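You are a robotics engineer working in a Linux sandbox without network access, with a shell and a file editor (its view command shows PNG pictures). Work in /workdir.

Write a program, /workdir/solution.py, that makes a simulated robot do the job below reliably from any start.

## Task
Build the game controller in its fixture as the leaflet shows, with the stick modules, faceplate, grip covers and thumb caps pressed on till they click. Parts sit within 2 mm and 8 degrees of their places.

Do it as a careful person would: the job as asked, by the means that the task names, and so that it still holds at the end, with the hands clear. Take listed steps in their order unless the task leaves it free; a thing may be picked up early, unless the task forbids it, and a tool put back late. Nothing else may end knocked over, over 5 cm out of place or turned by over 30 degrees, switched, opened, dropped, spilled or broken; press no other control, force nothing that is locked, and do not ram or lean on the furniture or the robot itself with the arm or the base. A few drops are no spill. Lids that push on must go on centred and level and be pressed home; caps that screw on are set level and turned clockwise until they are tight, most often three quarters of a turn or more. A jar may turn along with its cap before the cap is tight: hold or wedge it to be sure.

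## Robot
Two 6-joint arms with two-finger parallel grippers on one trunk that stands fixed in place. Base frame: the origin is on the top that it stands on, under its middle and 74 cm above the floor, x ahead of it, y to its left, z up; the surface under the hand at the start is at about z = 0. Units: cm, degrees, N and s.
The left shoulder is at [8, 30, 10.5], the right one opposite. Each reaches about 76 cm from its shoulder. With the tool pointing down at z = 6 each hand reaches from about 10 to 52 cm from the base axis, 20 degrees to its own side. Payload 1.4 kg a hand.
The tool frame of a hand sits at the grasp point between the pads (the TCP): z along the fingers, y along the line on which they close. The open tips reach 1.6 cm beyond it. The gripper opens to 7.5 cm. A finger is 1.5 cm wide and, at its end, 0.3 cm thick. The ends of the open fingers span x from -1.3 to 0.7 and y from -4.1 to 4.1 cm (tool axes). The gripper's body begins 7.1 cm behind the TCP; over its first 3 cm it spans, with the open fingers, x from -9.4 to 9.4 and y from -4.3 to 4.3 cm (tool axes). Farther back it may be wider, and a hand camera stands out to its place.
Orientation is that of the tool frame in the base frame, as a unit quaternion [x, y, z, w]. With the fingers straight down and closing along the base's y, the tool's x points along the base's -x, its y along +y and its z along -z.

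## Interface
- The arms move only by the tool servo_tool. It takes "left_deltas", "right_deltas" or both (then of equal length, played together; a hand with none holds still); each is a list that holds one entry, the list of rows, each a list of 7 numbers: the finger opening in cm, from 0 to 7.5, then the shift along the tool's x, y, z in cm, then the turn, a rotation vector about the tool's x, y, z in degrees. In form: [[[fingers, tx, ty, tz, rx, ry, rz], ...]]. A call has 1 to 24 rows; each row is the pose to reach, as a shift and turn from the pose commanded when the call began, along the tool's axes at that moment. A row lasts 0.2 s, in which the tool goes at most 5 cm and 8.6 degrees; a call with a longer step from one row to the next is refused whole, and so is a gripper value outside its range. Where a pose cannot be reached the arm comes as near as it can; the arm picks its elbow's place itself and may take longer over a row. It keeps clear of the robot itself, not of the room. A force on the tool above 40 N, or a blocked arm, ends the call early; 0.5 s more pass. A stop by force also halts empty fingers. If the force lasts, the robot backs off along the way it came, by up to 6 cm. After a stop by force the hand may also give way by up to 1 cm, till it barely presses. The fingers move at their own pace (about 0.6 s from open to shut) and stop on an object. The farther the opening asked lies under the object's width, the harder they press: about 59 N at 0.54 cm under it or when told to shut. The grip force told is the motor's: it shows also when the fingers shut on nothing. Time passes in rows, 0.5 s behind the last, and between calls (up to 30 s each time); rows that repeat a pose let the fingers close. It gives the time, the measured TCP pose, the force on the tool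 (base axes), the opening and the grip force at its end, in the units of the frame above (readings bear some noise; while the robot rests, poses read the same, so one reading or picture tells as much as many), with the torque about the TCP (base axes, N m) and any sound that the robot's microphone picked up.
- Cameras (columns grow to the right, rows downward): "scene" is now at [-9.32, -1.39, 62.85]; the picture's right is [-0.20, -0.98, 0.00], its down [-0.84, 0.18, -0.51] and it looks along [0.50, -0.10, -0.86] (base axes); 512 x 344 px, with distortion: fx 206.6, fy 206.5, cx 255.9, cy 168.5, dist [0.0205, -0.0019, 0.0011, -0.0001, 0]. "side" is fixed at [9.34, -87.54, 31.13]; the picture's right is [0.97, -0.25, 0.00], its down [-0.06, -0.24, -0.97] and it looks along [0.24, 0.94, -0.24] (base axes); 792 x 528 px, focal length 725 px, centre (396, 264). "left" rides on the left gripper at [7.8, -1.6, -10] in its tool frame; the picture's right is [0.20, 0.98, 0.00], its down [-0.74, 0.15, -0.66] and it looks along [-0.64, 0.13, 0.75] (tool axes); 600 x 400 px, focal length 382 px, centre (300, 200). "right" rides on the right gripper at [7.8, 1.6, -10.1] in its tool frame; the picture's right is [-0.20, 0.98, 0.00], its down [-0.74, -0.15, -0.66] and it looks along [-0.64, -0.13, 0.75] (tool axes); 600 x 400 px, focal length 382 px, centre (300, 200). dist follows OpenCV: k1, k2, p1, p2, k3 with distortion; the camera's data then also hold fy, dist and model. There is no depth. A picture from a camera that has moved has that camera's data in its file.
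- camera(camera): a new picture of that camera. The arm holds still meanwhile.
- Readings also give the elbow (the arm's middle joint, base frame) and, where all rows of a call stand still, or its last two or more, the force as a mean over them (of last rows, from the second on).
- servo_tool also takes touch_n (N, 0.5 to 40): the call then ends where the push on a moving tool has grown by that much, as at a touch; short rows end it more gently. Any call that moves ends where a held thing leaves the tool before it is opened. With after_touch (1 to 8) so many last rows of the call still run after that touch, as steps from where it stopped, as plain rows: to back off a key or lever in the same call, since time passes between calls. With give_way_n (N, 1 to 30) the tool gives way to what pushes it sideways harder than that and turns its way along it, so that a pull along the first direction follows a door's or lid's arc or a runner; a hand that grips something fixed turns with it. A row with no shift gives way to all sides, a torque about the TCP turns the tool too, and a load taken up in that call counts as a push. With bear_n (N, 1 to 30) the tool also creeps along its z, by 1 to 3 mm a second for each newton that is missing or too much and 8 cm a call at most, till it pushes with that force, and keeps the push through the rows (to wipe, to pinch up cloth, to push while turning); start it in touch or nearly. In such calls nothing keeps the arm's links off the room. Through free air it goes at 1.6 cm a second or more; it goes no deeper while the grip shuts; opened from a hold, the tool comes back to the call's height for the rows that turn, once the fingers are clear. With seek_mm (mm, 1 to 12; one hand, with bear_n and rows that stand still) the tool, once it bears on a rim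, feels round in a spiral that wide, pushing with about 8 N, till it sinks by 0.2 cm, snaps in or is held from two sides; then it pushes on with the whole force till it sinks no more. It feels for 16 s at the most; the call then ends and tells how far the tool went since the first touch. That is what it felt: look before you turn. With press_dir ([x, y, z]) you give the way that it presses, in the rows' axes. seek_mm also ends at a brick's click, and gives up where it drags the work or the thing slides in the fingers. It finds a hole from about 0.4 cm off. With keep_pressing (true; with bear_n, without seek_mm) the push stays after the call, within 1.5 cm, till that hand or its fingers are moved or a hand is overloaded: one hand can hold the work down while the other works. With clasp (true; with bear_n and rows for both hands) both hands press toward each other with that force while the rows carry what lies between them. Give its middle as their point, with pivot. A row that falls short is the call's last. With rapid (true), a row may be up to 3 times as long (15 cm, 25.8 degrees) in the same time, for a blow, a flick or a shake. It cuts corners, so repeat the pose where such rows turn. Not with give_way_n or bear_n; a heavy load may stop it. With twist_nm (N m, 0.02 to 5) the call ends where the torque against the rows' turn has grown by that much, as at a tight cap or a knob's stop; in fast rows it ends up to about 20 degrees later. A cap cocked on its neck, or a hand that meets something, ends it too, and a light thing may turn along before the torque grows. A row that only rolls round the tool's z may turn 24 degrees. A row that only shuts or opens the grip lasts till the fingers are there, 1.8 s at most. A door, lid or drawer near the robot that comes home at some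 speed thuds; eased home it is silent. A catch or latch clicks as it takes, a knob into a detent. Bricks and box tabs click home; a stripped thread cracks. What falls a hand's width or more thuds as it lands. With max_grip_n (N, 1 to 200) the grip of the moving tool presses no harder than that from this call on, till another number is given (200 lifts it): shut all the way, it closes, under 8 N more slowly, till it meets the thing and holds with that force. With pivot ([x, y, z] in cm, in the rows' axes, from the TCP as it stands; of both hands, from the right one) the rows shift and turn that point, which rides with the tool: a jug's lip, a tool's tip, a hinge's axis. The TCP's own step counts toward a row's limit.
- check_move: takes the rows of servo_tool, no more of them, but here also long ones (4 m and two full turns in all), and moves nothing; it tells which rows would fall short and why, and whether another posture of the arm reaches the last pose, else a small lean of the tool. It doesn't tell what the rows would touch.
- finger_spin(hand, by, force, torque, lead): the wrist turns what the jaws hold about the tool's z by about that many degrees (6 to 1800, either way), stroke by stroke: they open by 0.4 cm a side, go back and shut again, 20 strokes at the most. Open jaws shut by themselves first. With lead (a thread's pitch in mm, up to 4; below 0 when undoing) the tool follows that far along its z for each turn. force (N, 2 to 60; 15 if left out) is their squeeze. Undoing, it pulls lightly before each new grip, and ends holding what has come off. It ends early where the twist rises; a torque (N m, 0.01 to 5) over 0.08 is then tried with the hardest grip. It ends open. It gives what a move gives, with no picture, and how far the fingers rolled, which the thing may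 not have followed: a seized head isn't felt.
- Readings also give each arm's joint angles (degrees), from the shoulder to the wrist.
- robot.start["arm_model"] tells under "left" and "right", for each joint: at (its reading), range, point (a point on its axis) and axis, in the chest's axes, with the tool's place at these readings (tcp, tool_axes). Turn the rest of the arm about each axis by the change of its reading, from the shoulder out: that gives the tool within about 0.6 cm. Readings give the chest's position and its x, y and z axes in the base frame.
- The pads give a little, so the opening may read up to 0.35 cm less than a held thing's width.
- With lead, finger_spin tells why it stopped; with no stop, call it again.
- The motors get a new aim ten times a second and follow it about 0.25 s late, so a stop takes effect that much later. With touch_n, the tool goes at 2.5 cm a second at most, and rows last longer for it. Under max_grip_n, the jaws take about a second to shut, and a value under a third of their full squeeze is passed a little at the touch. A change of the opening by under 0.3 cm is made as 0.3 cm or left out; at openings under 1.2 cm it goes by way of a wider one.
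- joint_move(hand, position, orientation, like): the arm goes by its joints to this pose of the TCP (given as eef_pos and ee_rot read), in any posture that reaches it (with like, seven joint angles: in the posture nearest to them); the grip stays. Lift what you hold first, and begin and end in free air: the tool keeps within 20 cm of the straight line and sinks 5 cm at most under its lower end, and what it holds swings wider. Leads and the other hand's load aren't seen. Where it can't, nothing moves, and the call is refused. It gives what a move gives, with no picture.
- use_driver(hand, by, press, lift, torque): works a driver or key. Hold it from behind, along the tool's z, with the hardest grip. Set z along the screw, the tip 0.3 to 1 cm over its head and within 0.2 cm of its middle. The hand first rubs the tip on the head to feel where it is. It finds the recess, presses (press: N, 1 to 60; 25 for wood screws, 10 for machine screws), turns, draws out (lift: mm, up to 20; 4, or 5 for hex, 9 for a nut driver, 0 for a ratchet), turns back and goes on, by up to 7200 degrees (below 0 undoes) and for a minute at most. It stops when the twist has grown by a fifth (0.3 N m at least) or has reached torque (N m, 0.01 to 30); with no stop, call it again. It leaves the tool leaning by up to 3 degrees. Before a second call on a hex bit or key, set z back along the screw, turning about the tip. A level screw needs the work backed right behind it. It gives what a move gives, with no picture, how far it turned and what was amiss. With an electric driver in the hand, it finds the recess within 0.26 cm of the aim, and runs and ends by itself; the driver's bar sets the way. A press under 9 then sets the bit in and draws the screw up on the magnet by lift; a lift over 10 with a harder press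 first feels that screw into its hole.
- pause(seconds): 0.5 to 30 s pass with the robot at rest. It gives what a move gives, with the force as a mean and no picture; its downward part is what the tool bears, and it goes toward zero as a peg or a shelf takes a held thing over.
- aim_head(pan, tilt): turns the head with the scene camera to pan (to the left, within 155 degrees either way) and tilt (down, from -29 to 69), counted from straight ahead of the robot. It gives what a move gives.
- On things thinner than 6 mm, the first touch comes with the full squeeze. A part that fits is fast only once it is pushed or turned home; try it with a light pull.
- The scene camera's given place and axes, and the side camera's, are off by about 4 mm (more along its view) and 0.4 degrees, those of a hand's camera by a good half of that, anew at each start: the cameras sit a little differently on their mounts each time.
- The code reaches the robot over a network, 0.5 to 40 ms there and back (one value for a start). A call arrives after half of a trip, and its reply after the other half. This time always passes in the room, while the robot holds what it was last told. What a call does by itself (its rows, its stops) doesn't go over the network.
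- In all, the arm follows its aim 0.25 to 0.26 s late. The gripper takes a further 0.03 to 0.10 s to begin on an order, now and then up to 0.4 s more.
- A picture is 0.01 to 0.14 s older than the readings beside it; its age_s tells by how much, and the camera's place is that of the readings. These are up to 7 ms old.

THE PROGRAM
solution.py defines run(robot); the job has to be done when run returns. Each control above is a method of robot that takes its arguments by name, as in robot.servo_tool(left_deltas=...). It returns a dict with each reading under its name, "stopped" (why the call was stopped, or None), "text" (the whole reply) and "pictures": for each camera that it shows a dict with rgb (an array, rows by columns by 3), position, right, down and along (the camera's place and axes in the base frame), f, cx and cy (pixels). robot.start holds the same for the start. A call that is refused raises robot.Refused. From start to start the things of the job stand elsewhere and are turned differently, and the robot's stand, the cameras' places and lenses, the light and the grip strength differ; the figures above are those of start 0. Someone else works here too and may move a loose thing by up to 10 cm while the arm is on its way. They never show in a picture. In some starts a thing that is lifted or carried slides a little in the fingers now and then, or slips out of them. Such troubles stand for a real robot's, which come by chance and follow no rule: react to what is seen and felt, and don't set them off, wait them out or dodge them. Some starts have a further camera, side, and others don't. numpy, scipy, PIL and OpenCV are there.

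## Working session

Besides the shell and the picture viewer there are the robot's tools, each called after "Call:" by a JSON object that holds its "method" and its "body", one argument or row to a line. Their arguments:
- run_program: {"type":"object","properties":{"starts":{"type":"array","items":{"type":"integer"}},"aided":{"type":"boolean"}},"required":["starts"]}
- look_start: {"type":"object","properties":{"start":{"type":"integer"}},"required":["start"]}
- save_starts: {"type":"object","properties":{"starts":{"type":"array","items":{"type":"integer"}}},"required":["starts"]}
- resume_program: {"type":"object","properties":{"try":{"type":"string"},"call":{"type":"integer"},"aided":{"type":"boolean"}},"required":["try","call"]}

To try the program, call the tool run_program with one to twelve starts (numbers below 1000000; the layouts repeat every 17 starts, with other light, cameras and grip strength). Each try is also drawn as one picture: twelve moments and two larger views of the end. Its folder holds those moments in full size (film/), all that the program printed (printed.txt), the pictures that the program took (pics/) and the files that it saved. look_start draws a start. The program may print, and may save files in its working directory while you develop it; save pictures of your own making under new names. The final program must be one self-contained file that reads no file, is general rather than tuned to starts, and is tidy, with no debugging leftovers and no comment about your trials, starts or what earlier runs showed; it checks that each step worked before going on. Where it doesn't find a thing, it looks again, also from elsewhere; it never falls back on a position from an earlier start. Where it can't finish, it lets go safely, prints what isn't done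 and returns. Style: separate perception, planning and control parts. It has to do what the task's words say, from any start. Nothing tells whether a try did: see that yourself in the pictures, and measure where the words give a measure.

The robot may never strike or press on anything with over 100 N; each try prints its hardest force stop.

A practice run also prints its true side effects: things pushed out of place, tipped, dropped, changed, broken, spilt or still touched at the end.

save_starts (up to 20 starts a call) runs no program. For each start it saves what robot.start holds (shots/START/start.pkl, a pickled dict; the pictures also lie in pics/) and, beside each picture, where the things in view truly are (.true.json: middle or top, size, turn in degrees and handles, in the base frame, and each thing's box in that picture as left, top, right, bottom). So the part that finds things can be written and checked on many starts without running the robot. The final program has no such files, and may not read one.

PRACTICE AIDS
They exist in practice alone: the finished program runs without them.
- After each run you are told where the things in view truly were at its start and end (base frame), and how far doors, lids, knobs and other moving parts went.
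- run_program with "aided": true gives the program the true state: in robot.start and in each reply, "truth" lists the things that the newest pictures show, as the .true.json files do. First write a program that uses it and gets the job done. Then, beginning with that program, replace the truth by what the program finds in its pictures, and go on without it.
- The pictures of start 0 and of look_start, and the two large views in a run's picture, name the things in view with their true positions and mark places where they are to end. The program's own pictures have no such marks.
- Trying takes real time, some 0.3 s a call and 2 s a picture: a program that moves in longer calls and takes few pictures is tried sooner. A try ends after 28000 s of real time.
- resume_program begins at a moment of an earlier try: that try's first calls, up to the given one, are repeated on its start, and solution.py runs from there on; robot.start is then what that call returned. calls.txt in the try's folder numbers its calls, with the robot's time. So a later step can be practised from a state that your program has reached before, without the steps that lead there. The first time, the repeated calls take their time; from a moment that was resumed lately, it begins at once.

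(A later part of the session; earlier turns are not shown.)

```bash
cd /workdir; cat src/55_grasps.py; cat src/60_arm.py
```

```text
# =====================================================================================
# Planning, part 2: which arm takes a part, how, and where it puts it
# =====================================================================================

PAD_SPOT = np.array([0.02, 0.0, TIP - 0.25])
STEEPEST_LEAN = 53
LEANS = (*range(-180, 180, 10), -45, -35, 35, 45)


class Grasps:
    """Ways to pinch a shape: tool poses in the part's frame, each with a width and a cost."""

    def __init__(self, tools, widths, costs):
        self.tools, self.widths, self.costs = tools, widths, costs

    def __getitem__(self, chosen):
        return Grasps(self.tools[chosen], self.widths[chosen], self.costs[chosen])


@lru_cache(None)
def grasps_of(shape):
    """All the pinches of a shape, at any lean about the closing line, that keep the fingers off the rest of it."""
    body = np.concatenate([shape.mesh.edges[:, 0] * share + shape.mesh.edges[:, 1] * (1 - share) for share in (0, 0.3, 0.5, 0.7)])
    options = []
    for x, y, direction, width, heights, handicap in shape.pinches:
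        flips = (0, 180) if len(shape.turns) == 1 else (0,)
        for height, flip, lean, offset in product(heights, flips, LEANS, (0, -0.3, 0.3)):
            turn = rot((0, 0, direction - 90 + flip)) @ rot((0, -lean, 0)) @ DOWN
            tool = pose((x, y, height), turn) @ pose(-PAD_SPOT - (offset, 0, 0))
            along, across, deep = apply(inv(tool), body).T
            back, front, outer = (np.interp(deep, FINGER_SECTIONS[:, 0], FINGER_SECTIONS[:, k]) for k in (1, 2, 4))
            beside = np.abs(across) - width / 2
            struck = (beside > 0.15) & (beside < outer + 0.8) & (deep < TIP + 0.15) & (along > back - 0.15) & (along < front + 0.15)
            if not struck.any():
                options.append((tool, width, handicap + 2 * (height - heights[0]) + 3 * abs(offset)))
    return Grasps(*map(np.array, zip(*options)))


def handling_costs(arm, space, tools, openings, rise, gap):
    """How awkward it is to come down from a rise to each tool pose; infinite where it can't be done."""
    shape, tools = tools.shape[:-2], tools.reshape(-1, 4, 4)
    openings = np.broadcast_to(openings, shape).ravel()
    costs, gaps = np.full((2, len(tools)), np.inf)
    left = np.flatnonzero((tools[:, 2, 2] < -np.cos(STEEPEST_LEAN * DEG)) & (np.abs(tools[:, 2, 1]) < 0.5))
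    for height in (rise, 0):
        q, reached = arm.calibration.joints(flat(z=height) @ tools[left], 5.0)
        left, q = left[reached], q[reached]
        gaps[left] = np.minimum(gaps[left], space.gaps(q, flat(z=height) @ tools[left]))
        left, q = left[gaps[left] > -1], q[gaps[left] > -1]
    points = carried(tools[left], hand_points(0))
    points += tools[left, None, :3, 1] * openings[left, None, None] * np.repeat([0.5, -0.5], len(FINGER_POINTS))[:, None]
    room, wide_room = (space.over(layer, points) for layer in (space.close, space.near))
    pitch = np.arcsin(-tools[left, 2, 0]) / DEG
    slack = np.minimum(q - arm.chain.low, arm.chain.high - q).min(1)
    body_room = space.over(space.near, carried(tools[left], BODY_POINTS))
    awkward = (((pitch + 8) / 20) ** 2 + (tools[left, 2, 1] / 0.15) ** 2 + np.maximum(15 - slack, 0) / 5
               + np.maximum(0.3 - room, 0) * 4 + 0.5 * (wide_room < 0) + np.maximum(3 - body_room, 0) / 2
               + np.maximum(4.5 - gaps[left], 0))
    costs[left] = np.where(room > gap, awkward, np.inf)
    return costs.reshape(shape)


def pick_costs(arm, space, places, grasps):
    """Costs, by place and grasp, of taking a part there, and the openings with which to come down."""
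    tools = places[:, None] @ grasps.tools
    wide = handling_costs(arm, space, tools, grasps.widths + 1.2, 3.0, 0.12)
    narrow, blocked = np.full(wide.shape, np.inf), np.isinf(wide)
    widths = np.broadcast_to(grasps.widths, wide.shape)
    narrow[blocked] = handling_costs(arm, space, tools[blocked], widths[blocked] + 0.5, 3.0, 0.12) + 3
    return np.minimum(wide, narrow), widths + np.where(blocked, 0.5, 1.2)


def seat_costs(arm, space, seats, step, grasps):
    """Costs, by seat and grasp, of bringing a part into it, or at least into what guides it."""
    def down_to(height):
        return handling_costs(arm, space, (flat(z=height) @ seats)[:, None] @ grasps.tools, grasps.widths + 0.5, step.entry + 2.0, 0.08)

    if step.clicks or step.entry - 0.3 < step.release:
        return down_to(step.release)
    return np.minimum(down_to(step.release), down_to(step.entry - 0.3) + 2.0)


def free_spots(heights, shape, arms, count):
    """Flat, empty places on the table or a tray, as handy to both arms as there are."""
    coarse = heights.reshape(CELLS[0] // 5, 5, CELLS[1] // 5, 5).max((1, 3))
    room = disc(int((shape.size / 2 + 2.0) / COARSE))
    free = (cv2.dilate(coarse, room) - cv2.erode(coarse, room) < 0.05) & (coarse < TRAY_FLOOR + 0.05) & (GROUND[..., 0] > 15)
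    reach = np.max([np.abs(np.linalg.norm(GROUND[..., :2] - arm.chain.points[0, :2], axis=-1) - 30) for arm in arms], 0)
    found = peaks(np.where(free, -reach, -np.inf), count, 8)
    return [GROUND[row, column] + (0, 0, coarse[row, column]) for column, row in found if free[row, column]]


class Move:
    """An arm's grasp of a thing in its place, and the thing's next pose: in its seat, or else on a detour."""

    def __init__(self, cost, arm, place, grasp, opening, goal, detour):
        self.cost, self.arm, self.place, self.grasp, self.opening = cost, arm, place, grasp, opening
        self.goal, self.detour, self.tool = goal, detour, place @ grasp.tools


class Planner:
    """Finds the best next move of a thing toward a step's seat."""

    DETOUR = 4.0

    def __init__(self, world, spaces, thing, step, handicaps):
        self.world, self.spaces, self.thing, self.shape = world, spaces, thing, thing.shape
        self.grasps = grasps_of(self.shape)
        self.places = levelled(thing) @ self.shape.turns
        self.seats, self.handicaps = world.fixture @ step.seat @ self.shape.turns, handicaps
        self.picks = {arm: pick_costs(arm, space, self.places, self.grasps) for arm, space in spaces.items()}
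        self.seatings = {arm: seat_costs(arm, space, self.seats, step, self.grasps) * 1.5 + self.grasps.costs
                         for arm, space in spaces.items()}

    def move_with(self, arm, onward, goals, detour):
        """The best move of an arm, given the costs after the pick by goal and grasp."""
        costs, openings = self.picks[arm]
        total = costs + onward.min(0) + self.handicaps(arm, self.grasps)
        turn, grasp = np.unravel_index(total.argmin(), total.shape)
        goal = goals[onward[:, grasp].argmin()]
        return Move(total.min(), arm, self.places[turn], self.grasps[grasp], openings[turn, grasp], goal, detour)

    def handiest_arm(self):
        """The arm that will most likely take the thing."""
        def awkwardness(arm):
            direct = self.move_with(arm, self.seatings[arm], self.seats, False).cost
            reach = np.linalg.norm(self.thing.middle - arm.chain.points[0])
            return min(direct, self.picks[arm][0].min() + 2 * self.DETOUR, 100 + abs(reach - 35))

        return min(self.spaces, key=awkwardness)

    def rule_out(self, move):
        """Drops the picks that turn an arm's hand about as this move does."""
        tools = self.places[:, None] @ self.grasps.tools
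        self.picks[move.arm][0][np.einsum("...ij,ij->...", tools[..., :3, :3], move.tool[:3, :3]) > 2.94] = np.inf

    def best(self):
        moves = [self.move_with(arm, onward, self.seats, False) for arm, onward in self.seatings.items()]
        if min(move.cost for move in moves) > 2 * self.DETOUR + 2:
            moves += self.detours()
        move = min(moves, key=lambda move: move.cost)
        return move if np.isfinite(move.cost) else None

    def detours(self):
        """Moves that put the thing down in a better place, upright if that can be done, else more upright."""
        spots = free_spots(self.world.heights(self.thing), self.shape, self.spaces, 5)
        places = np.array([flat(*spot, yaw) @ self.shape.rests[0] for spot in spots for yaw in range(0, 360, 30)]).reshape(-1, 4, 4)
        after = np.full(len(places), np.inf)
        for arm, seating in self.seatings.items():
            fit = np.isfinite(seating).any(0)
            costs = pick_costs(arm, self.spaces[arm], places, self.grasps[fit])[0] + seating[:, fit].min(0)
            after = np.minimum(after, costs.min(1, initial=np.inf))
        if self.shape.round:
            after = np.repeat(after.reshape(-1, 12).min(1), 12)
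        if np.isinf(after).all():
            return []
        for lean in range(0, max(int(tilt_of(self.thing.at)) - 35, 1), 10):
            leans = [pose(rotation=rot(lean * np.array(axis))) for axis in ((1, 0, 0), (-1, 0, 0), (0, 1, 0), (0, -1, 0))[:4 if lean else 1]]
            leaning = np.concatenate([places @ flat(z=-lowest(turn, self.shape.hull)) @ turn for turn in leans])
            moves = []
            for arm, space in self.spaces.items():
                able = np.isfinite(self.picks[arm][0]).any(0)
                costs = np.full((len(leaning), len(able)), np.inf)
                costs[:, able] = handling_costs(arm, space, leaning[:, None] @ self.grasps.tools[able], self.grasps.widths[able] + 1.2, 3.0, 0.12)
                costs = 0.5 * costs + np.tile(after, len(leans))[:, None] + self.grasps.costs + self.DETOUR + lean / 3
                moves.append(self.move_with(arm, costs, leaning, True))
            if any(np.isfinite(move.cost) for move in moves):
                return moves
        return []


def plan_push(spaces, point):
    """The arm and tool pose with which shut fingers best push a point down, and where they touch in the tool frame."""
    turns = attitudes(range(0, 360, 15), range(-30, 41, 10))
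    touches = np.array([(np.clip(-3 * turn[2, 0], -0.5, 0.5), 0, TIP) for turn in turns])
    tools = np.array([pose(point - turn @ touch, turn) for turn, touch in zip(turns, touches)])
    costs = {arm: handling_costs(arm, space, flat(z=0.4) @ tools, 0.0, 2.5, 0.1) + 8 * tools[:, 2, 0] ** 2 for arm, space in spaces.items()}
    arm = min(costs, key=lambda arm: costs[arm].min())
    best = costs[arm].argmin()
    return (arm, tools[best], touches[best]) if np.isfinite(costs[arm][best]) else None


def levelled(thing):
    """A thing's pose; a round one is spun about its own axis till its y is level."""
    if not thing.shape.round or tilt_of(thing.at) < 3:
        return thing.at
    return thing.at @ flat(yaw=np.arctan2(thing.at[2, 1], thing.at[2, 0]) / DEG)
# =====================================================================================
# Control, part 1: moving one soft arm whose joints stick and slip
# =====================================================================================

OPEN = 7.5


class Trouble(Exception):
    """A step did not go as planned."""


def short_rows(reply):
    """The numbers of the rows that a reply tells to be out of reach."""
    listed = re.search(r"row ([\d, ]+)\(row", reply["text"])
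    return [int(number) for number in listed[1].split(",")] if listed else []


class Arm:
    """Commands are made in joint space, where friction can be allowed for joint by joint."""

    DRAG = np.array([0.52, 1.17, 0.92, 0.67, 0.72, 0.66])
    BREAKAWAY = np.array([0.85, 1.85, 1.45, 0.9, 0.9, 0.8])
    YIELD = np.array([0.55, 0.7, 0.75, 0.52, 0.5, 0.5])
    SCATTER = 0.07
    STIFFNESS = np.array([1.4, 1.4, 1.4, 0.7, 0.2, 0.2])

    def __init__(self, robot, side):
        start = robot.start
        self.robot, self.side = robot, side
        self.chain = Chain(start["arm_model"][side], pose(start["chest position"], np.array(start["chest axes"]).T))
        self.calibration = Calibration(self.chain, inv(read_pose(start, side)) @ camera_pose(start["pictures"][side]))
        self.bias = np.array([0.0, -0.1, -0.2, 0.1, 0.0, 0.0])
        self.breakaway = np.array([self.BREAKAWAY, self.BREAKAWAY])
        self.opening, self.lost, self.clicks = OPEN, False, 0
        self.park = self.drawn_in(0)
        self.read(start)
        self.aim = self.q.copy()

    def drawn_in(self, outward):
        """Readings with the hand raised near the base, which is turned outward by an angle."""
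        return np.array([outward * np.sign(self.chain.points[0, 1]) * self.chain.axes[0, 2], -5.0, 100.0, 80.0, 90.0, 0.0])

    def read(self, reply):
        self.reply = reply
        self.q = self.chain.joints_of(reply, self.side)
        self.width = reply[self.side + "_grip_width"]
        self.force = np.array(reply[self.side + "_contact_force"], float)

    def tool(self):
        return self.calibration.tool(self.q, self.strain())

    def strain(self):
        return self.aim - self.q - self.bias

    def rest(self):
        """Makes the robot's own aim the pose that it has, so that rows can be counted from there. Says if it did."""
        target = self.chain.forward(self.q)[0]
        self.aim = self.q.copy()
        try:
            self.read(self.robot.joint_move(hand=self.side, position=target[:3, 3].tolist(),
                                            orientation=Rotation.from_matrix(target[:3, :3]).as_quat().tolist()))
        except self.robot.Refused:
            return False
        return True

    def rows(self, aims):
        """The robot's rows for joint aims. Their rotation vectors go on smoothly beyond half a turn."""
        steps = inv(self.chain.forward(self.aim)[0]) @ self.chain.forward(aims)[0]
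        vectors = rotvec(steps[:, :3, :3])
        for before, vector in zip(vectors, vectors[1:]):
            vector += 360 * unit(vector) * np.round((before - vector) @ unit(vector) / 360)
        return np.c_[np.full(len(steps), self.opening), steps[:, :3, 3], vectors].tolist()

    def send(self, aims, **options):
        """Plays joint aims, one a row, and counts the clicks that are heard."""
        aims = np.array(aims)
        for first in range(0, len(aims), 24):
            part = aims[first:first + 24]
            try:
                self.read(self.robot.servo_tool(**{self.side + "_deltas": [self.rows(part)]}, rapid=True, **options))
            except self.robot.Refused as refusal:
                raise Trouble("a move of the %s arm was refused: %s" % (self.side, refusal))
            self.aim, self.clicks = part[-1], self.clicks + self.reply["text"].count("snap")
            if self.reply["stopped"] or len(part) in short_rows(self.reply):
                reason = self.reply["stopped"] or "out of reach"
                self.lost = "left the tool" in reason
                self.recover(not self.lost)
                raise Trouble("the %s arm was stopped: %s" % (self.side, reason))

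    def recover(self, blocked):
        """After a stop, when the robot's aim is no longer known: rises if need be, and takes a new aim."""
        if not blocked and self.rest():
            return
        for _ in range(3):
            up = read_pose(self.reply, self.side)[2, :3]
            rows = [[self.opening, *(up * height), 0.0, 0.0, 0.0] for height in (1.0, 2.0, 3.0, 3.0)]
            self.read(self.robot.servo_tool(**{self.side + "_deltas": [rows]}))
            if self.rest():
                break

    def look(self):
        picture = self.robot.camera(camera=self.side)["pictures"][self.side]
        return HandView(picture, self.calibration, self.q, self.strain(), self.width)

    def aims_along(self, waypoints, speed, smooth=False):
        """Aims that go through joint waypoints, leading each joint by its friction, and end unstrained."""
        stops, aims, sense = np.vstack([self.q, waypoints]), [], np.zeros(6)
        for leg in [stops] if smooth else zip(stops, stops[1:]):
            def at(shares):
                return np.transpose([np.interp(shares, np.linspace(0, 1, len(leg)), joint) for joint in np.transpose(leg)])

            tools = self.chain.forward(at(np.linspace(0, 1, 7)))[0]
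            length, turning = np.linalg.norm(np.reshape([*map(offset_between, tools, tools[1:])], (-1, 2, 3)), axis=2).sum(0)
            share = np.linspace(0, 1, int(1.3 * max(length, turning / 3.2, np.abs(leg[-1] - leg[0]).max() / 2.5) / speed) + 3)
            path = at(share - 0.6 * np.sin(2 * np.pi * share) / (2 * np.pi))
            for before, after in zip(path, path[1:]):
                sense = np.clip(sense + (after - before) / 0.15, -1, 1)
                aims.append(after + self.bias + self.DRAG * sense)
        return np.array(aims + aims[-1:] * 2 + [stops[-1] + self.bias])

    def follow(self, waypoints, speed=4.0, smooth=False):
        self.send(self.aims_along(waypoints, speed, smooth))

    def would_miss(self, waypoints, then=()):
        """Which of 24 aims, along these waypoints and then at some more, the robot says it would not reach."""
        aims = self.aims_along(waypoints, 2.0)
        aims = np.vstack([aims[np.linspace(0, len(aims) - 2, 25 - len(then)).astype(int)[1:]], *then])
        try:
            return short_rows(self.robot.check_move(**{self.side + "_deltas": [self.rows(aims)]}))
        except self.robot.Refused:
            return []

    def hindrance(self, tool):
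        """How many of eight nudges the robot would cut short at a pose, to keep the hand off its body. Infinite if it can't get there."""
        above, there = self.calibration.joints(np.array([flat(z=3.0) @ tool, tool]))[0]
        pulls = [q + self.BREAKAWAY * (0, up, out, out, 0, 0) for q in (above, there) for up, out in product((-1, 1), repeat=2)]
        missed = self.would_miss([np.r_[above[0], self.park[1:5], above[5]], above], [above, there] + pulls)
        return np.inf if {15, 16} & set(missed) else sum(row > 16 for row in missed)

    def nudge(self, change):
        """Small joint steps, made by a short pull beyond each joint's breakaway."""
        before, sense, moving = self.q, np.sign(change), change != 0
        way = (sense > 0).astype(int), np.arange(6)
        pull = sense * self.breakaway[way] + change / self.YIELD
        self.send([before + self.bias + pull, before + self.bias + change])
        missing = np.clip((change - (self.q - before)) * sense / self.YIELD, -0.3, 0.3)
        self.breakaway[way] += np.where(moving, 0.35 * missing, 0)
        self.breakaway = np.clip(self.breakaway, 0.4 * self.BREAKAWAY, 2.2 * self.BREAKAWAY)

    def set_fingers(self, opening, **options):
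        self.opening, self.lost = min(opening, OPEN), False
        self.send([self.aim], **options)

    def jacobian(self, point):
        """True shift of a point that rides with the tool, and turn, for a degree of each joint."""
        moved = self.calibration.tool(self.q + 0.1 * np.eye(6)) @ inv(self.calibration.tool(self.q))
        return np.vstack([(carried(moved, point[None])[:, 0] - point).T, rotvec(moved[:, :3, :3]).T]) / 0.1

    def shift_to(self, tool, speed=2.0):
        """Goes straight to a tool pose nearby, or as near as the joints allow."""
        start = self.calibration.tool(self.q)
        count = 1 + int(np.linalg.norm(tool[:3, 3] - start[:3, 3]) / 2)
        tools = np.array([start @ step_of(twist_of(inv(start) @ tool) * (k + 1) / count) for k in range(count)])
        self.follow(np.clip(self.calibration.joints(tools)[0], self.chain.low + 2, self.chain.high - 2), speed, smooth=True)

    def rise(self, height, speed=1.0):
        self.shift_to(flat(z=height) @ self.calibration.tool(self.q), speed)

    def trim(self, carried_pose, goal, tolerance, above=0.0, tries=4):
        """Nudges the fewest joints till a pose in the tool frame is at its goal, or a dip above it. Says if it was."""
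        for attempt in range(tries):
            at = self.tool() @ carried_pose
            jacobian = self.jacobian(at[:3, 3])
            along_dip = np.eye(6) - np.outer(jacobian[:, 1] / jacobian[2, 1] * (1, 1, 0, 1, 1, 1), np.eye(6)[2]) * (above > 0)
            error = (along_dip @ offset_between(at, goal) + (0, 0, above, 0, 0, 0)) / tolerance
            jacobian = along_dip @ jacobian / np.array(tolerance)[:, None]
            LOG('trim', np.round(error, 1))  #D
            if error @ error < 1.5:
                return attempt == 0
            options = []
            for chosen in list(product((0, 1), repeat=6))[1:]:
                part = jacobian * chosen
                change = np.linalg.solve(part.T @ part + 0.5 * np.eye(6), part.T @ error)
                options.append((np.sum((part @ change - error) ** 2) + np.sum((part * self.SCATTER) ** 2), change))
            change = min(options, key=lambda option: option[0])[1]
            self.nudge(change / max(1.0, np.abs(change).max() / 1.5))
        return False

    def dip(self, point, depth):
        """Lowers a point by the shoulder alone, while the other joints stick. Returns how far it sank."""
        before, rate = self.q[1], -self.jacobian(point)[2, 1]
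        aim = self.aim.copy()
        aim[1] = before + self.bias[1] + max(self.DRAG[1] + depth / rate, self.breakaway[1, 1] + 0.2)
        self.send([aim] * 2)
        aim[1] = self.q[1] + self.bias[1]
        self.send([aim])
        return (self.q[1] - before) * rate

    def press(self, point, forces):
        """Pushes a point straight down, harder and harder till something clicks. Says if it did."""
        lead = -self.jacobian(point)[2] / DEG / 100 / self.STIFFNESS
        base, clicks = self.q + self.bias + (0, self.DRAG[1], 0, 0, 0, 0), self.clicks
        for last, force in zip((0, *forces), forces):
            self.send([base + lead * newtons for newtons in (*np.linspace(last, force, 4)[1:], force)])
            LOG('press', force, self.force)  #D
            if self.clicks > clicks:
                break
        self.send([self.aim + share * (self.q + self.bias - self.aim) for share in (0.4, 0.8, 1.0)])
        return self.clicks > clicks
```

```bash
cd /workdir; cat src/49_holding.py src/70_bench.py; cat dev/mk2.sh; cat dev/e14*
```

```text
# =====================================================================================
# Perception, part 6: a part in the hand, and its seat
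# =====================================================================================


def neighbours(world, place, reach, without=None):
    """Meshes and poses of the known things that come near a place."""
    return [(mesh, at) for mesh, at in world.items(without) + [(TRAY, tray) for tray in world.trays]
            if np.linalg.norm(at[:2, 3] - place[:2]) < 0.7 * mesh.size + reach]


def follow_up(view, world, thing, across):
    """The pose of a thing that may have shifted a little over the table, and its edges' support."""
    others = neighbours(world, thing.middle, thing.shape.size + 2, thing)
    doubt = thing.doubt + level_doubt(thing.at, across, 0.02, 0.1, 10 * across)
    at, _, (fit,) = locate([view], thing.shape.mesh, thing.at, doubt, others, Fit.ROUGH if across > 0.15 else Fit.FINE)
    return view.camera @ fit.at, fit.support


def paint_shares(view, shape, mesh, poses, others):
    """For poses of a mesh in the camera's frame: the pixels that show it, and how like the shape's paints all pixels look."""
    x0, y0, x1, y1 = window = view.window(np.vstack([apply(at, mesh.points) for at in poses]), 2)
    if x1 <= x0 or y1 <= y0:
        raise Trouble("the %s is out of sight" % shape.name)
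    drawings = (Drawing(view, [(mesh, at)] + in_camera(view, others), window, view.up) for at in poses)
    masks = [(drawing.owners[drawing.face] == 0) & ~view.hidden[y0:y1, x0:x1] for drawing in drawings]
    return masks, np.max([likeness(view.tones[y0:y1, x0:x1], paint) for paint in shape.paints], 0)


class Hold:
    """A thing between an arm's fingers, with its pose in the tool frame."""

    def __init__(self, arm, thing, grasp, view, world):
        """The view shows the fingers shut on the thing while that still stands where it stood."""
        self.arm, self.thing, self.shape, self.width = arm, thing, thing.shape, float(grasp.widths)
        self.mesh = self.shape.mesh.moved(np.diag([self.shape.squeeze, 1, 1, 1]))
        turns = inv(view.tool) @ thing.at @ self.shape.turns
        was = turns[np.argmax(np.einsum("kij,ji->k", turns[:, :3, :3], grasp.tools[:3, :3]))]
        pad = pose(PAD_SPOT)
        free = twist_of(inv(pad) @ was @ grasp.tools @ pad) * (1, 0, 1, 0, 1, 0)
        self.pose = pad @ step_of(free) @ inv(pad) @ inv(grasp.tools)
        doubt = level_doubt(view.tool @ self.pose, 0.15, 0.02, 0.1, 0.1) + self.pad_doubt(spread(0, 0, 0, 0.7, 1.5, 1.0))
        fit = self.fit(view, neighbours(world, thing.middle, self.shape.size + 2, thing), doubt, Fit.ROUGH)
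        self.pose = self.first_pose = view.mount @ fit.at
        self.support = fit.support

    def pad_doubt(self, covariance):
        return carried_doubt(inv(self.pose) @ pose(PAD_SPOT), covariance)

    def fit(self, view, others, doubt, stages):
        return Fit(view, self.mesh, inv(view.mount) @ self.pose, doubt, in_camera(view, others), stages)

    def track(self, view, others):
        """Looks whether the thing sits in the fingers as it did, and finds its new pose if it has slid."""
        if self.arm.width < self.width - 0.6:
            self.arm.lost = True
            raise Trouble("the %s is no longer in the fingers" % self.shape.name)
        least = spread(0.01, 0.01, 0.01, 0.2, 0.2, 0.2)
        sinking = np.r_[0.4 * view.tool[2, :3] * (1, 0, 1), 0, 0, 0]
        still = self.fit(view, others, self.pad_doubt(least), Fit.FINE[1:])
        doubt, best = self.pad_doubt(least + spread(0.1, 0, 0.1, 0, 6, 0) + np.outer(sinking, sinking)), 0.12
        for slid in [self.fit(view, others, doubt, stages) for stages in (Fit.FINE, Fit.WIDE)]:
            (old, new), like = paint_shares(view, self.shape, self.mesh, (still.at, slid.at), others)
            paint = ((like - 0.5) * (new * 1.0 - old)).sum() / max((new != old).sum(), 20)
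            slide = twist_of(inv(still.at) @ slid.at)
            gain = slid.support - still.support + 0.15 * paint - 0.005 * slide @ np.linalg.solve(doubt, slide)
            if gain > best and paint > -0.3:
                self.pose, best = view.mount @ slid.at, gain
                LOG('SLID', round(still.support, 2), round(slid.support, 2), round(paint, 2), slide)  #D
        self.support = still.support + best * (best > 0.12)
        LOG('track', round(still.support, 2))  #D
        moved = twist_of(pose(-PAD_SPOT) @ self.pose @ inv(self.first_pose) @ pose(PAD_SPOT))
        if np.linalg.norm(moved[:3]) > 0.8 or abs(moved[4]) > 25:
            raise Trouble("the %s has slid too far in the fingers" % self.shape.name)

    def points(self):
        """Points of the fingers and the thing, in the tool frame."""
        corners = self.shape.hull[::max(1, len(self.shape.hull) // 24)]
        return np.vstack([hand_points(self.width)[::3], apply(self.pose, np.vstack([corners, corners / 2]))])


def sight_fixture(view, world, others):
    """The fixture's pose by this picture, in the frame in which the arm reckoned its camera."""
    seen = inv(view.camera) @ world.fixture
    fit = Fit(view, world.assembly(), seen, carried_doubt(inv(seen), 4 * CAMERA_DOUBT), in_camera(view, others), Fit.ROUGH)
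    if fit.support < 0.35:
        raise Trouble("the fixture is not seen where it was")
    SHOW(view, fit)  #D
    return view.camera @ fit.at


def sight_in_seat(view, world, thing, step):
    """The thing as it lies in a step's seat by this picture, home or stuck on the way, with a score that tells if it is there at all."""
    shape, fixture = thing.shape, sight_fixture(view, world, [(thing.shape.mesh, thing.at)])
    others, seat = [(world.assembly(), fixture)], inv(view.camera) @ fixture @ step.nearest_seat(inv(world.fixture) @ thing.at)

    def sight(start, doubt, handicap):
        fit = Fit(view, shape.mesh, seat @ start, doubt, in_camera(view, others), Fit.ROUGH)
        (shown,), like = paint_shares(view, shape, shape.mesh, [fit.at], others)
        paint = like[shown].sum() / max(shown.sum(), 50)
        found = Thing(shape, world.fixture @ inv(fixture) @ view.camera @ fit.at, fit.covariance, fit.support * min(paint / 0.6, 1.0) - handicap)
        found.log = fit, paint  #D
        return found

    heights, lean = np.arange(0.45, step.entry - 0.15, 0.45), min(12, 30 / shape.size)
    loosely = spread(0.08, 0.08, 0.3, lean / 2, lean / 2, 3)
    sights = [sight(flat(), spread(0.04, 0.04, 0.3, 2, 2, 3), 0)] + [sight(flat(z=height), loosely, 0.08) for height in heights]
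    if max(found.score for found in sights) < 0.55:
        leans = [rot(rot((0, 0, side)) @ (lean, 0, 0)) for side in range(0, 360, 90)]
        sights += [sight(pose((0, 0, height + 0.1), turn), loosely, 0.1) for height in heights for turn in leans]
    best = max(sights, key=lambda found: found.score).log  #D
    SHOW(view, best[0]); LOG('CHECK', round(best[0].support, 2), round(best[1], 2), twist_of(inv(seat) @ best[0].at), np.array([found.score for found in sights]))  #D
    return max(sights, key=lambda found: found.score)
# =====================================================================================
# Control, part 2: getting about the table and looking at it
# =====================================================================================


class Bench:
    """The two arms and the world. One arm works at a time while the other is parked."""

    def __init__(self, robot):
        self.robot, self.chance = robot, np.random.default_rng(1)
        self.arms = [Arm(robot, side) for side in ("left", "right")]
        self.world, self.working, self.views = None, None, []

    def other(self, arm):
        return self.arms[arm is self.arms[0]]

    def space(self, arm, without=None):
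        return Space(arm, self.other(arm), self.world.heights(without))

    def take_turn(self, arm):
        if self.working not in (None, arm):
            self.park()

    def travel(self, arm, q, points, without, speed):
        for way in islice(self.space(arm, without).routes(q, points), 5):
            missed = arm.would_miss(way)
            if not missed:
                self.working = arm
                return arm.follow(way, speed)
            LOG('would miss', missed)  #D
            if 24 in missed:
                break
        raise Trouble("the %s arm has no free way" % arm.side)

    def go(self, arm, q, points=hand_points(OPEN)[::3], without=None, speed=4.0):
        """Travels to these readings; the points are those of the fingers and of what they hold."""
        self.take_turn(arm)
        self.travel(arm, q, points, without, speed)

    def park(self):
        arm = self.working
        for _ in range(3):
            arm.opening = OPEN
            try:
                self.travel(arm, arm.park, hand_points(OPEN)[::3], None, 5.0)
                self.working = None
                return
            except Trouble:
                arm.recover(True)
        raise Trouble("the %s arm can't be parked" % arm.side)

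    def get_bearings(self):
        """Finds the fixture and the large things with the head camera, looking past the arms, and parks these."""
        heads = [HeadView(self.robot.start["pictures"]["scene"])]
        for arm in self.arms:
            arm.rest()
        for outward, pans in ((-25, (35, -35)), (0, (-35, 35, 0))):
            for arm in self.arms:
                arm.follow([arm.drawn_in(outward)])
            for pan in pans:
                self.robot.aim_head(pan=pan, tilt=52)
                heads.append(HeadView(self.robot.camera(camera="scene")["pictures"]["scene"]))
        score, fixture = max((spot_fixture(head) for head in (heads[0], *heads[-3:])), key=lambda found: found[0])
        if score < 0.4:
            raise Trouble("the fixture was not found")
        tone = measure_table_tone(heads, fixture)
        for head in heads:
            head.table_tone = tone
        self.heads = heads  #D
        bases = [arm.chain.points[0] for arm in self.arms]
        self.world = World(fixture, backdrop_heights(heads, fixture, bases), bases)
        for arm in self.arms:
            space = self.space(arm)
            for outward in range(5, 45, 5):
                if not space.is_free(arm.drawn_in(outward + 5), hand_points(OPEN)):
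                    break
                arm.park = arm.drawn_in(outward)
            arm.follow([arm.park])

    def calibrate(self, arm, count=10):
        """Learns an arm's errors from views of the bare fixture in postures that differ widely."""
        calibration, fixture, views = arm.calibration, self.world.fixture, []
        space, turns = self.space(arm), attitudes(range(0, 360, 15), range(-30, 46, 15), (-20, 0, 20))
        tried = []
        while len(views) < count and len(tried) < 3 * count:
            rough = len(views) < 2
            q, tools = viewpoints(arm, space, apply(fixture, (0.5, 0, 2)), (26, 32) if rough else (17, 21, 26), turns)
            steepness = -(tools @ calibration.camera())[:, 2, 2]
            if views:
                merit = 30 * steepness + np.min([np.linalg.norm((q - old) * (1, 1, 1, 1, 1, 0.35), axis=1) for old in tried], 0)
            else:
                merit = 100 * steepness - 0.3 * np.abs(q[:, 4:] - (90, 0)).sum(1) + self.chance.normal(0, 5 * len(tried), len(q))
            merit -= 1000 * np.maximum(0.45 - steepness, 0) + 1000 * (tools[:, 2, 3] < (9 if rough else 5))
            if not len(q):
                break
            tried.append(q[merit.argmax()])
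            arm.opening = (OPEN, 4.5, 1.5)[len(views) % 3]
            try:
                self.go(arm, tried[-1])
            except Trouble:
                continue
            view = arm.look()
            fit = search_fixture(view, fixture)
            if fit.support > 0.45:
                views.append(view)
                calibration.learn(view.q, view.strain, fixture @ inv(fit.at), carried_doubt(fit.at, fit.covariance))
                calibration.solve()
        if len(views) < 3:
            raise Trouble("the %s hand's camera did not find the fixture" % arm.side)
        calibration.mount = measure_mount(views)
        calibration.solve()
        for view in views:
            view.place()
        calibration.table_tone = measure_table_tone(views, fixture)
        self.views += views

    def look_over(self, points, limit):
        """Takes pictures that together show these points of the table."""
        plan = plan_survey({arm: self.space(arm) for arm in self.arms}, self.views[0], points, limit, self.chance)
        views = []
        while plan:
            arm, q = plan.pop(np.argmin([np.abs(q - arm.q).max() + 1000 * (arm is not self.working) for arm, q in plan]))
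            arm.opening = OPEN
            try:
                self.go(arm, q)
            except Trouble:
                continue
            views.append(arm.look())
        return views
#!/bin/bash
(cat /workdir/src/*.py; echo "import pickle,time,sys,os"; for f in "$@"; do cat /workdir/dev/exp/$f.py; done) > /workdir/solution.pycat: 'dev/e14*': No such file or directory
```

```bash
cd /workdir; cat dev/exp/e14.py; cat dev/exp/x.py; cat dev/rep.sh dev/low.py dev/ed.py; free -m; nproc
```

```text
_print=print
def print(*a,**k):
    if k: return _print(*a,**k)
    LOG('PRINT',*a)
def run(robot):
    robot=Counted(robot);k0=0;RESUME=None
    #RESUME
    if RESUME:
        r,k0=RESUME;b=restore(robot,pickle.load(open(f'/workdir/runs/{r}/state{k0}.pkl','rb')),Job)
    else: b=Job(robot)
    k=-1
    try:
        if not RESUME: b.prepare()
        for k,st in list(enumerate(STEPS))[k0:]:
            pickle.dump(state(b),open(f'state{k}.pkl','wb'));LOG('=====',k,st.shape.name)
            b.do(st)
        _print('done')
    except MISHAPS as t:
        _print(k,t);LOG(traceback.format_exc())
    finally:
        try: b.working and b.park()
        except Trouble: _print('unparked')
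        save(b);_print(round(time.time()-T00))
import traceback
T00=time.time()
np.set_printoptions(precision=2,suppress=True,linewidth=250,legacy='1.25')
_log=open('log.txt','w');NCALL=[0];SHOTS=[]
def LOG(*a): print(NCALL[0],*a,file=_log,flush=True)
def packed(v): return dict(pic=dict(rgb=v.rgb,f=v.f,cx=v.centre[0]+.5,cy=v.centre[1]+.5),q=v.q,strain=v.strain,width=v.opening,side=v.side,call=v.call)
def SHOW(view,fit):
    im=view.rgb[...,::-1].copy();im=(255*np.clip(im/220,0,1)**.75).astype(np.uint8);im=cv2.resize(im,None,fx=2,fy=2,interpolation=cv2.INTER_CUBIC);e=fit.edges
    if len(e.edge)>=8:
        for q,w in zip(view.project(apply(fit.at,e.points))*2+.5,e.residuals(fit.at,1.5)[1]/np.maximum(e.weight,1e-6)): cv2.circle(im,tuple(int(v) for v in q*8),8,(0,255,0) if w>.35 else (0,0,255),-1,cv2.LINE_AA,3)
    cv2.imwrite(f'fit_{NCALL[0]:04d}.jpg',im[::-1,::-1])
_look=Arm.look
def _l(arm):
    v=_look(arm);v.opening=arm.width;v.side=arm.side;v.call=NCALL[0];SHOTS.append(packed(v));return v
Arm.look=_l
SENDS=[];_send=Arm.send
def _s(arm,aims,**k):
    q0,a0=arm.q.copy(),arm.aim.copy();r=_send(arm,aims,**k);J=arm.chain.jacobian(arm.q)
    SENDS.append(dict(call=NCALL[0],side=arm.side,kind=sys._getframe(1).f_code.co_name,q0=q0,a0=a0,aims=np.array(aims)[-4:],n=len(aims),q1=arm.q.copy(),brk=arm.breakaway.copy(),wt=arm.calibration.weight_torques(arm.q),
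        tau=J[:3].T/DEG/100@arm.force+J[3:].T@np.array(arm.reply[arm.side+'_ft_torque'])));return r
Arm.send=_s
HOLDS=[];_hi,_ht=Hold.__init__,Hold.track
def _rec(h,view,world,kind,**k): HOLDS.append(dict(kind=kind,call=view.call,shape=h.shape.name,usual=h.pose.copy(),width=h.width,camera=view.camera,mount=view.mount,loose=[(t.shape.name,t.at) for t in world.loose if t is not h.thing],seated=[(t.shape.name,t.at) for t in world.seated],**k))
WORLD=[None]
def _i(h,arm,thing,grasp,view,world): WORLD[0]=world;at=thing.at.copy();_hi(h,arm,thing,grasp,view,world);_rec(h,view,world,'grip',at=at,tools=grasp.tools)
def _k(h,view,world,*a): _rec(h,view,WORLD[0],'track',fixture=world[0][1] if world else None);return _ht(h,view,world,*a)
Hold.__init__,Hold.track=_i,_k
_ti=Trouble.__init__
def _t(s,m): LOG('TROUBLE',m);_ti(s,m)
Trouble.__init__=_t
def cals(b): return {a.side:(a.calibration.values,a.calibration.mount,a.calibration.sightings,a.calibration.table_tone) for a in b.arms}
class Counted:
    def __init__(s,r): s.r=r;s.start=r.start;s.Refused=r.Refused
    def __getattr__(s,n):
        f=getattr(s.r,n)
        def g(**k):
            o=f(**k);NCALL[0]+=1
            for l in o['text'].split('\n'):
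                if n!='camera' and l and not l.startswith(('left_','right_','chest','head pan','time_s')) and 'joints allow' not in l and 'every row is in' not in l and 'stops so far' not in l: LOG('  >>',l[:250])
            return o
        return g
def state(b):
    w=b.world;th=lambda L:[(t.shape.name,t.at,t.doubt) for t in L]
    return dict(call=NCALL[0],cal=cals(b),arms=[{k:v for k,v in a.__dict__.items() if k not in('robot','chain','calibration','reply')} for a in b.arms],working=b.working and b.working.side,fixture=w.fixture,backdrop=w.backdrop,trays=w.trays,mounts=w.mounts.astype(np.float16),loose=th(w.loose),seated=th(w.seated),C=[packed(b.views[0])],start={k:v for k,v in b.robot.start.items()})
def restore(robot,D,cls=None):
    class R: start=D['start']
    b=(cls or Assembler)(R);sh={s.shape.name:s.shape for s in STEPS};b.robot=robot;robot.start=D['start']
    for a,d in zip(b.arms,D['arms']):
        a.__dict__.update(d);a.robot=robot;c=a.calibration;c.values,c.mount,c.sightings,c.table_tone=D['cal'][a.side]
        if a.side==D['working']: b.working=a
    w=b.world=World(D['fixture'],D['backdrop'],[a.chain.points[0] for a in b.arms]);w.trays=D['trays'];w.mounts=D.get('mounts',w.mounts).astype(np.float32)
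    w.loose,w.seated=([Thing(sh[n],at,d) for n,at,d in D[k]] for k in('loose','seated'))
    s=D['C'][0];v=HandView(s['pic'],next(a for a in b.arms if a.side==s['side']).calibration,s['q'],s['strain'],s['width']);v.opening=s['width'];v.side=s['side'];v.call=0;b.views=[v];NCALL[0]=D['call']
    return b
def save(b):
    if b.world: pickle.dump(dict(state(b),S=[packed(v) for v in getattr(b,'survey',[])],C=[packed(v) for v in b.views],shots=SHOTS,sends=SENDS,holds=HOLDS),open('D.pkl','wb'))
# usage: rep.sh NNN  - short digest of troubles in each run
for r in /workdir/runs/$1_*; do echo "## $(basename $r)"; awk '/=====/{k=$3} /TROUBLE|SEARCHED|SLID|leant|snap.*xx|Error/{ if($2=="SEARCHED") s=$2" "$3; else if($2=="SLID") s="SLID"; else {s=substr($0,index($0,$3),48)}; printf "%s@%s %s; ",k,$1,s} END{print ""}' $r/log.txt | cut -c1-${2:-600}; done
import sys,re,glob,collections
T=collections.defaultdict(list)
for f in [f for a in sys.argv[1:] for f in sorted(glob.glob(f'/workdir/runs/{a}*/log.txt'))]:
    for l in open(f):
        if '=====' in l: n=l.split()[-1] if 'button' not in l else l.split()[-2]
        m=re.search(r'LOWERED \[(.*?)\] (.*)',l)
        if m: T[n,float(m[2])].append(float(m[1].split()[2]))
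for (n,e),v in T.items(): print(n,e,' '.join(f'{x*100:.0f}' for x in sorted(v)))
def sub(p,*pairs):
    p='/workdir/src/'+p;t=open(p).read()
    for a,b in zip(pairs[::2],pairs[1::2]):
        assert a in t,(p,a)
        t=t.replace(a,b)
    open(p,'w').write(t)
def between(p,a,b,new):
    p='/workdir/src/'+p;t=open(p).read();i=t.index(a);j=t.index(b,i+1) if b else len(t)
    open(p,'w').write(t[:i]+new+t[j:])
               total        used        free      shared  buff/cache   available
Mem:            3987         379        3152          13         696        3608
Swap:              0           0           0
2
```

```bash
cd /workdir; python3 dev/low.py 027 2>&1 | cut -c1-260 | head -50; cat src/20_models.py
```

```text
motor 0.43 3 6 10 13 14 15 18 20 22 22 22 24 24 24 24 25 26 26 28 29 38 69 73 73
pack 0.48 3 16 16 18 23 24 25 31 35 36 42 43 44
shoulder 0.71 -11 -8 -8 -6 -3 -3 -2 0 0 5 7 11 14 15 16 22 22 23 55 58 73 74
board 1.03 38 44 45 45 48 51 54 108 110
module 0.3 6 6 7 7 8 10 11 11 11 14 14 16 17 24
cover 0.45 10 10 11 12 12 16 16 17 18 18 18 20 20 21 24 27 30
faceplate 0.45 5 5 6 6 7 7 11 62 83
face 1.29 3 16 25 33 37 37 42 43 44 44 47 49 50 56 57 58 58 60 63 68 69 72 75 104 105 105 107 108 123 127
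centre 1.25 31 35 40 43 51 56 107
pad 1.29 1 3 25 26 29 106
cap 0.7 -13 -10 -6 -6 -3 -1 -0 2 4 4 7 8 9 10 10 13 16 23
# =====================================================================================
# The things: shapes of the fingers, the fixture and the parts
# The fixture's frame lies on the table, x toward the shoulder buttons and y to the left.
# =====================================================================================

TABLE = np.array([95.0, 125.0, 125.0])
STEEL, BLOCK, SHELL, FINGER = (138, 142, 135), (55, 90, 125), (56, 59, 58), (45, 45, 45)
ORANGE, PURPLE, POLISHED, MIRRORED_TABLE = (160, 85, 32), (88, 55, 100), (140, 142, 128), (95, 115, 110)
TIP, TRAY_FLOOR = 1.56, 0.41

# The shut finger on the tool's +y side, in sections: z, then from x to x and from y to y.
FINGER_SECTIONS = np.array([
    (-7.6, -9.3, 0.61, 0.45, 2.55), (-5.2, -7.64, 0.61, 0.33, 2.43), (-3.3, -4.88, 0.6, 0.215, 1.64),
    (-1.19, -3.0, 0.594, 0.085, 0.758), (0.86, -1.15, 0.565, -0.01, 0.41), (TIP, -0.51, 0.55, 0.01, 0.28)])
FINGERTIPS = np.c_[rect(-0.51, 0.55, -0.28, 0.28), np.full(4, TIP + 0.15)]
ONE_FINGER = loft([(rect(*sides), z) for z, *sides in FINGER_SECTIONS], FINGER)


def fingers(opening):
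    return both_sides(ONE_FINGER.moved(flat(y=opening / 2)))


def body_outline(front, back, half_width, radius, flare):
    corner = arc(back - radius, half_width - radius, radius, 0, 88, 7)
    return np.vstack([corner, [(front, half_width + flare), (front, -half_width - flare)], corner[::-1] * (1, -1)])


def grip_outline():
    root = -1.073
    return np.array([(root, 7.882), (root, 4.403), (-3.922, 5.286), (-4.541, 5.738), (-4.829, 6.454),
                     (-4.693, 7.202), (-4.183, 7.770), (-3.444, 7.986)])


def fixture_mesh():
    deck, floor, rim, blocks = 1.207, 1.547, 2.731, 2.106
    front, back, half, radius, wall = -0.945, 4.747, 7.776, 2.400, 0.244
    notch_in, notch_out, pin_x, pin_y, seat, grip_floor, lip = 3.153, 4.838, 3.146, 3.195, 2.451, 2.257, 0.254
    plate = prism(rect(-6.088, 6.763, *both(9.921)), 0, deck, TABLE, top_colour=STEEL)
    upper = plate.edges[:, :, 2].min(1) > 0.5
    plate.edges, plate.edge_normals = plate.edges[upper], plate.edge_normals[upper]
    outer, inner = (body_outline(front + d, back - d, half - d, radius - d, 0.098) for d in (0, wall))
    walls = np.vstack([[(back, notch_out)], outer, [(back, -notch_out), (back - wall, -notch_out)],
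                       inner[::-1], [(back - wall, notch_out)]])
    grip, hollow = grip_outline(), lip + 0.177
    side = join(prism(rect(-0.727, 1.222, 7.958, 8.964), deck, blocks, BLOCK),
                prism(rect(4.100, back, 2.999, 4.993), floor, 2.019, SHELL),
                post(0.381, floor, seat, SHELL, pin_x, pin_y), post(0.171, seat, 3.585, SHELL, pin_x, pin_y),
                prism(rect(-0.349, 0.040, 5.101, 6.089), floor, 2.538, SHELL),
                loft([(inset(grip, 0.351), deck), (grip, 1.653), (grip, rim)], SHELL, [inset(grip, hollow)]),
                frame(inset(grip, lip), hollow - lip, rim, 3.031, SHELL),
                prism(inset(grip, lip + 0.1), deck, grip_floor, (48, 50, 50)),
                frame(rect(-3.160, -1.441, 5.528, 7.455), 0.131, grip_floor, 2.691, SHELL),
                prism(rect(-1.12, -0.89, 4.55, 7.77), deck, rim, SHELL))
    return join(plate, both_sides(side), prism(walls, floor, rim, SHELL),
                prism(rect(-2.030, -1.022, *both(2.968)), deck, blocks, BLOCK),
                prism(rect(4.815, 5.813, *both(2.171)), deck, blocks, BLOCK),
                prism(rect(back - wall, back, *both(notch_in)), floor, rim, SHELL),
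                loft([(inner, deck), (outer, floor)], SHELL, top_colour=(48, 50, 50)),
                frame(rect(-0.349, 3.031, *both(2.487)), 0.143, floor, 2.029, SHELL))


FIXTURE = fixture_mesh()


def battery_mesh():
    return pebble(*both(1.498), *both(2.299), 0, 0.950, 0.150, (60, 100, 171))


def motor_mesh():
    def axle(radius, first, last, height, colour):
        return lathe([(radius, first), (radius, last)], colour, count=16).moved(pose((0, 0, height), rot((0, -90, 0))))

    end, top = 0.667, 1.404
    return join(pebble(*both(end), *both(0.8), 0, top, 0.275, POLISHED),
                prism(rect(end - 0.05, 0.748, *both(0.714)), 0.105, 1.316, (167, 65, 60)),
                axle(0.07, end, 1.0, 1.044, STEEL), axle(0.426, 0.924, 1.340, 0.975, (150, 120, 35)))


def shoulder_mesh():
    grey, neck, top = (115, 124, 121), 0.138, 1.577
    return join(pebble(neck, 0.885, *both(1.211), 0, 1.580, 0.216, grey),
                prism(rect(*both(neck), *both(0.809)), 0, top, grey),
                prism(rect(-0.441, -neck, *both(0.988)), 0, top, grey))


def board_mesh():
    top, pad, back, half = 0.161, (140, 145, 133), 2.166, 7.182
    side = np.array([(-back, half), (1.354, half), (back, 6.379)])
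    holes = [circle(1.570, sign * 3.189, 0.206, 12) for sign in (1, -1)]
    deep, left, right = 1.216, 1.263, 1.473
    socket = np.array([(-deep, left), (-deep, -right), (0.524, -right), (deep, -0.773), (deep, left)])
    sockets = [frame(socket, 0.148, top, 0.439, colour).moved(flat(-0.819, sign * 2.099))
               for sign, colour in ((1, ORANGE), (-1, PURPLE))]
    return join(prism(np.vstack([side, side[::-1] * (1, -1)]), 0, top, (50, 100, 60), holes), *sockets,
                post(1.102, top, 0.939, pad, 0.482, 5.291), post(1.576, top, 0.944, pad, 0.488, -5.305),
                pebble(1.280, 2.077, *both(0.800), top, 0.987, 0.1, pad),
                prism(rect(-1.605, -0.620, *both(0.487)), top, 0.261, (40, 40, 38)),
                prism(rect(0.076, 0.488, *both(0.308)), top, 0.235, STEEL))


def module_mesh(colour):
    deep, left, right, base, cube, top = 1.049, 1.099, 1.302, 0.276, 0.659, 1.376
    plate = np.array([(-deep, left), (-deep, -right), (0.449, -right), (deep, -0.707), (deep, left)])
    half = 0.467
    arch = np.vstack([arc(0.912, 0, half, -90, 90, 7), [(base, half), (base, -half)]])
    pot = prism(arch, cube, 0.919, colour).moved(pose(rotation=np.array([[0, 0, 1], [0, -1, 0], [1, 0, 0]])))
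    mirroring = 0.55 * np.array(STEEL) + 0.3 * np.array(colour)
    return join(prism(plate, 0, base, colour), prism(rect(*both(cube), *both(cube)), base, top, mirroring, [circle(0, 0, 0.467)], STEEL),
                post(0.5, base, top - 0.03, (95, 90, 80)), post(0.197, top - 0.03, 2.103, STEEL), pot, pot.moved(flat(yaw=90)),
                prism(rect(*both(0.352), -1.143, -cube), base, 0.782, (125, 120, 112)))


def cover_mesh():
    outline = grip_outline() - (-2.9, 6.3)
    edge = [(0, 0), (0, 1.3), (0.07, 1.58), (0.22, 1.77), (0.5, 1.88)]
    return loft([(inset(outline, by), z) for by, z in edge], (46, 48, 46))


def faceplate_mesh():
    white, top, under = (185, 190, 175), 2.068, 1.671
    outline = body_outline(*both(2.834), 7.773, 2.371, 0.110)
    row, cluster, step = 0.149, 5.308, 1.203
    holes = [rect(*both(0.499), *both(0.500)) + (row, cluster), rect(*both(0.496), *both(0.947)) + (1.352, 0)]
    holes += [circle(-1.153, sign * 2.103, 1.050, 24) for sign in (1, -1)]
    holes += [circle(x, y, 0.598) for x, y in circle(row, -cluster, step, 4)]
    return join(prism(outline, under, top, white, holes), frame(outline, 0.24, 0, under, white))


def button_mesh(colour):
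    radius = 0.535
    return lathe([(radius, 0), (radius, 1.493), (0.490, 1.653)], colour, count=24)


def pad_mesh():
    black, arm, stem, under = (28, 29, 27), rect(*both(1.268), *both(0.425)), 0.433, 1.479
    cross = np.vstack([apply(flat(yaw=yaw), np.c_[[arm[1], arm[2], arm[2, [1, 1]]], np.zeros(3)])[:, :2] for yaw in range(0, 360, 90)])
    return join(prism(rect(*both(stem), *both(stem)), 0, under, black), prism(cross, under, 1.930, black))


def centre_mesh():
    return prism(rect(*both(0.421), *both(0.868)), 0, 1.560, (70, 80, 80))


def cap_mesh(colour):
    stem, under = 0.445, 1.099
    head = [(0.671, under), (0.840, 1.283), (0.855, 1.326), (0.885, 1.692)]
    return join(lathe([(stem, 0), (stem, under)], colour), lathe(head, colour, count=24))


def tray_meshes():
    corners = rect(*both(10.526), *both(9.293))[[2, 3, 0, 1]]
    outline = np.vstack([arc(*corner, 0.635, 90 * k, 90 * k + 90, 4) for k, corner in enumerate(corners)])
    rim = frame(outline, 0.249, 0, 0.695, (100, 114, 116))
    return join(prism(inset(outline, 0.25), 0, TRAY_FLOOR, (114, 130, 132)), rim), rim


TRAY, TRAY_RIM = tray_meshes()
STAND_ROOM = both_sides(prism(rect(-2.5, 2.7, 3.2, 5.0), -0.9, 0, STEEL))
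```

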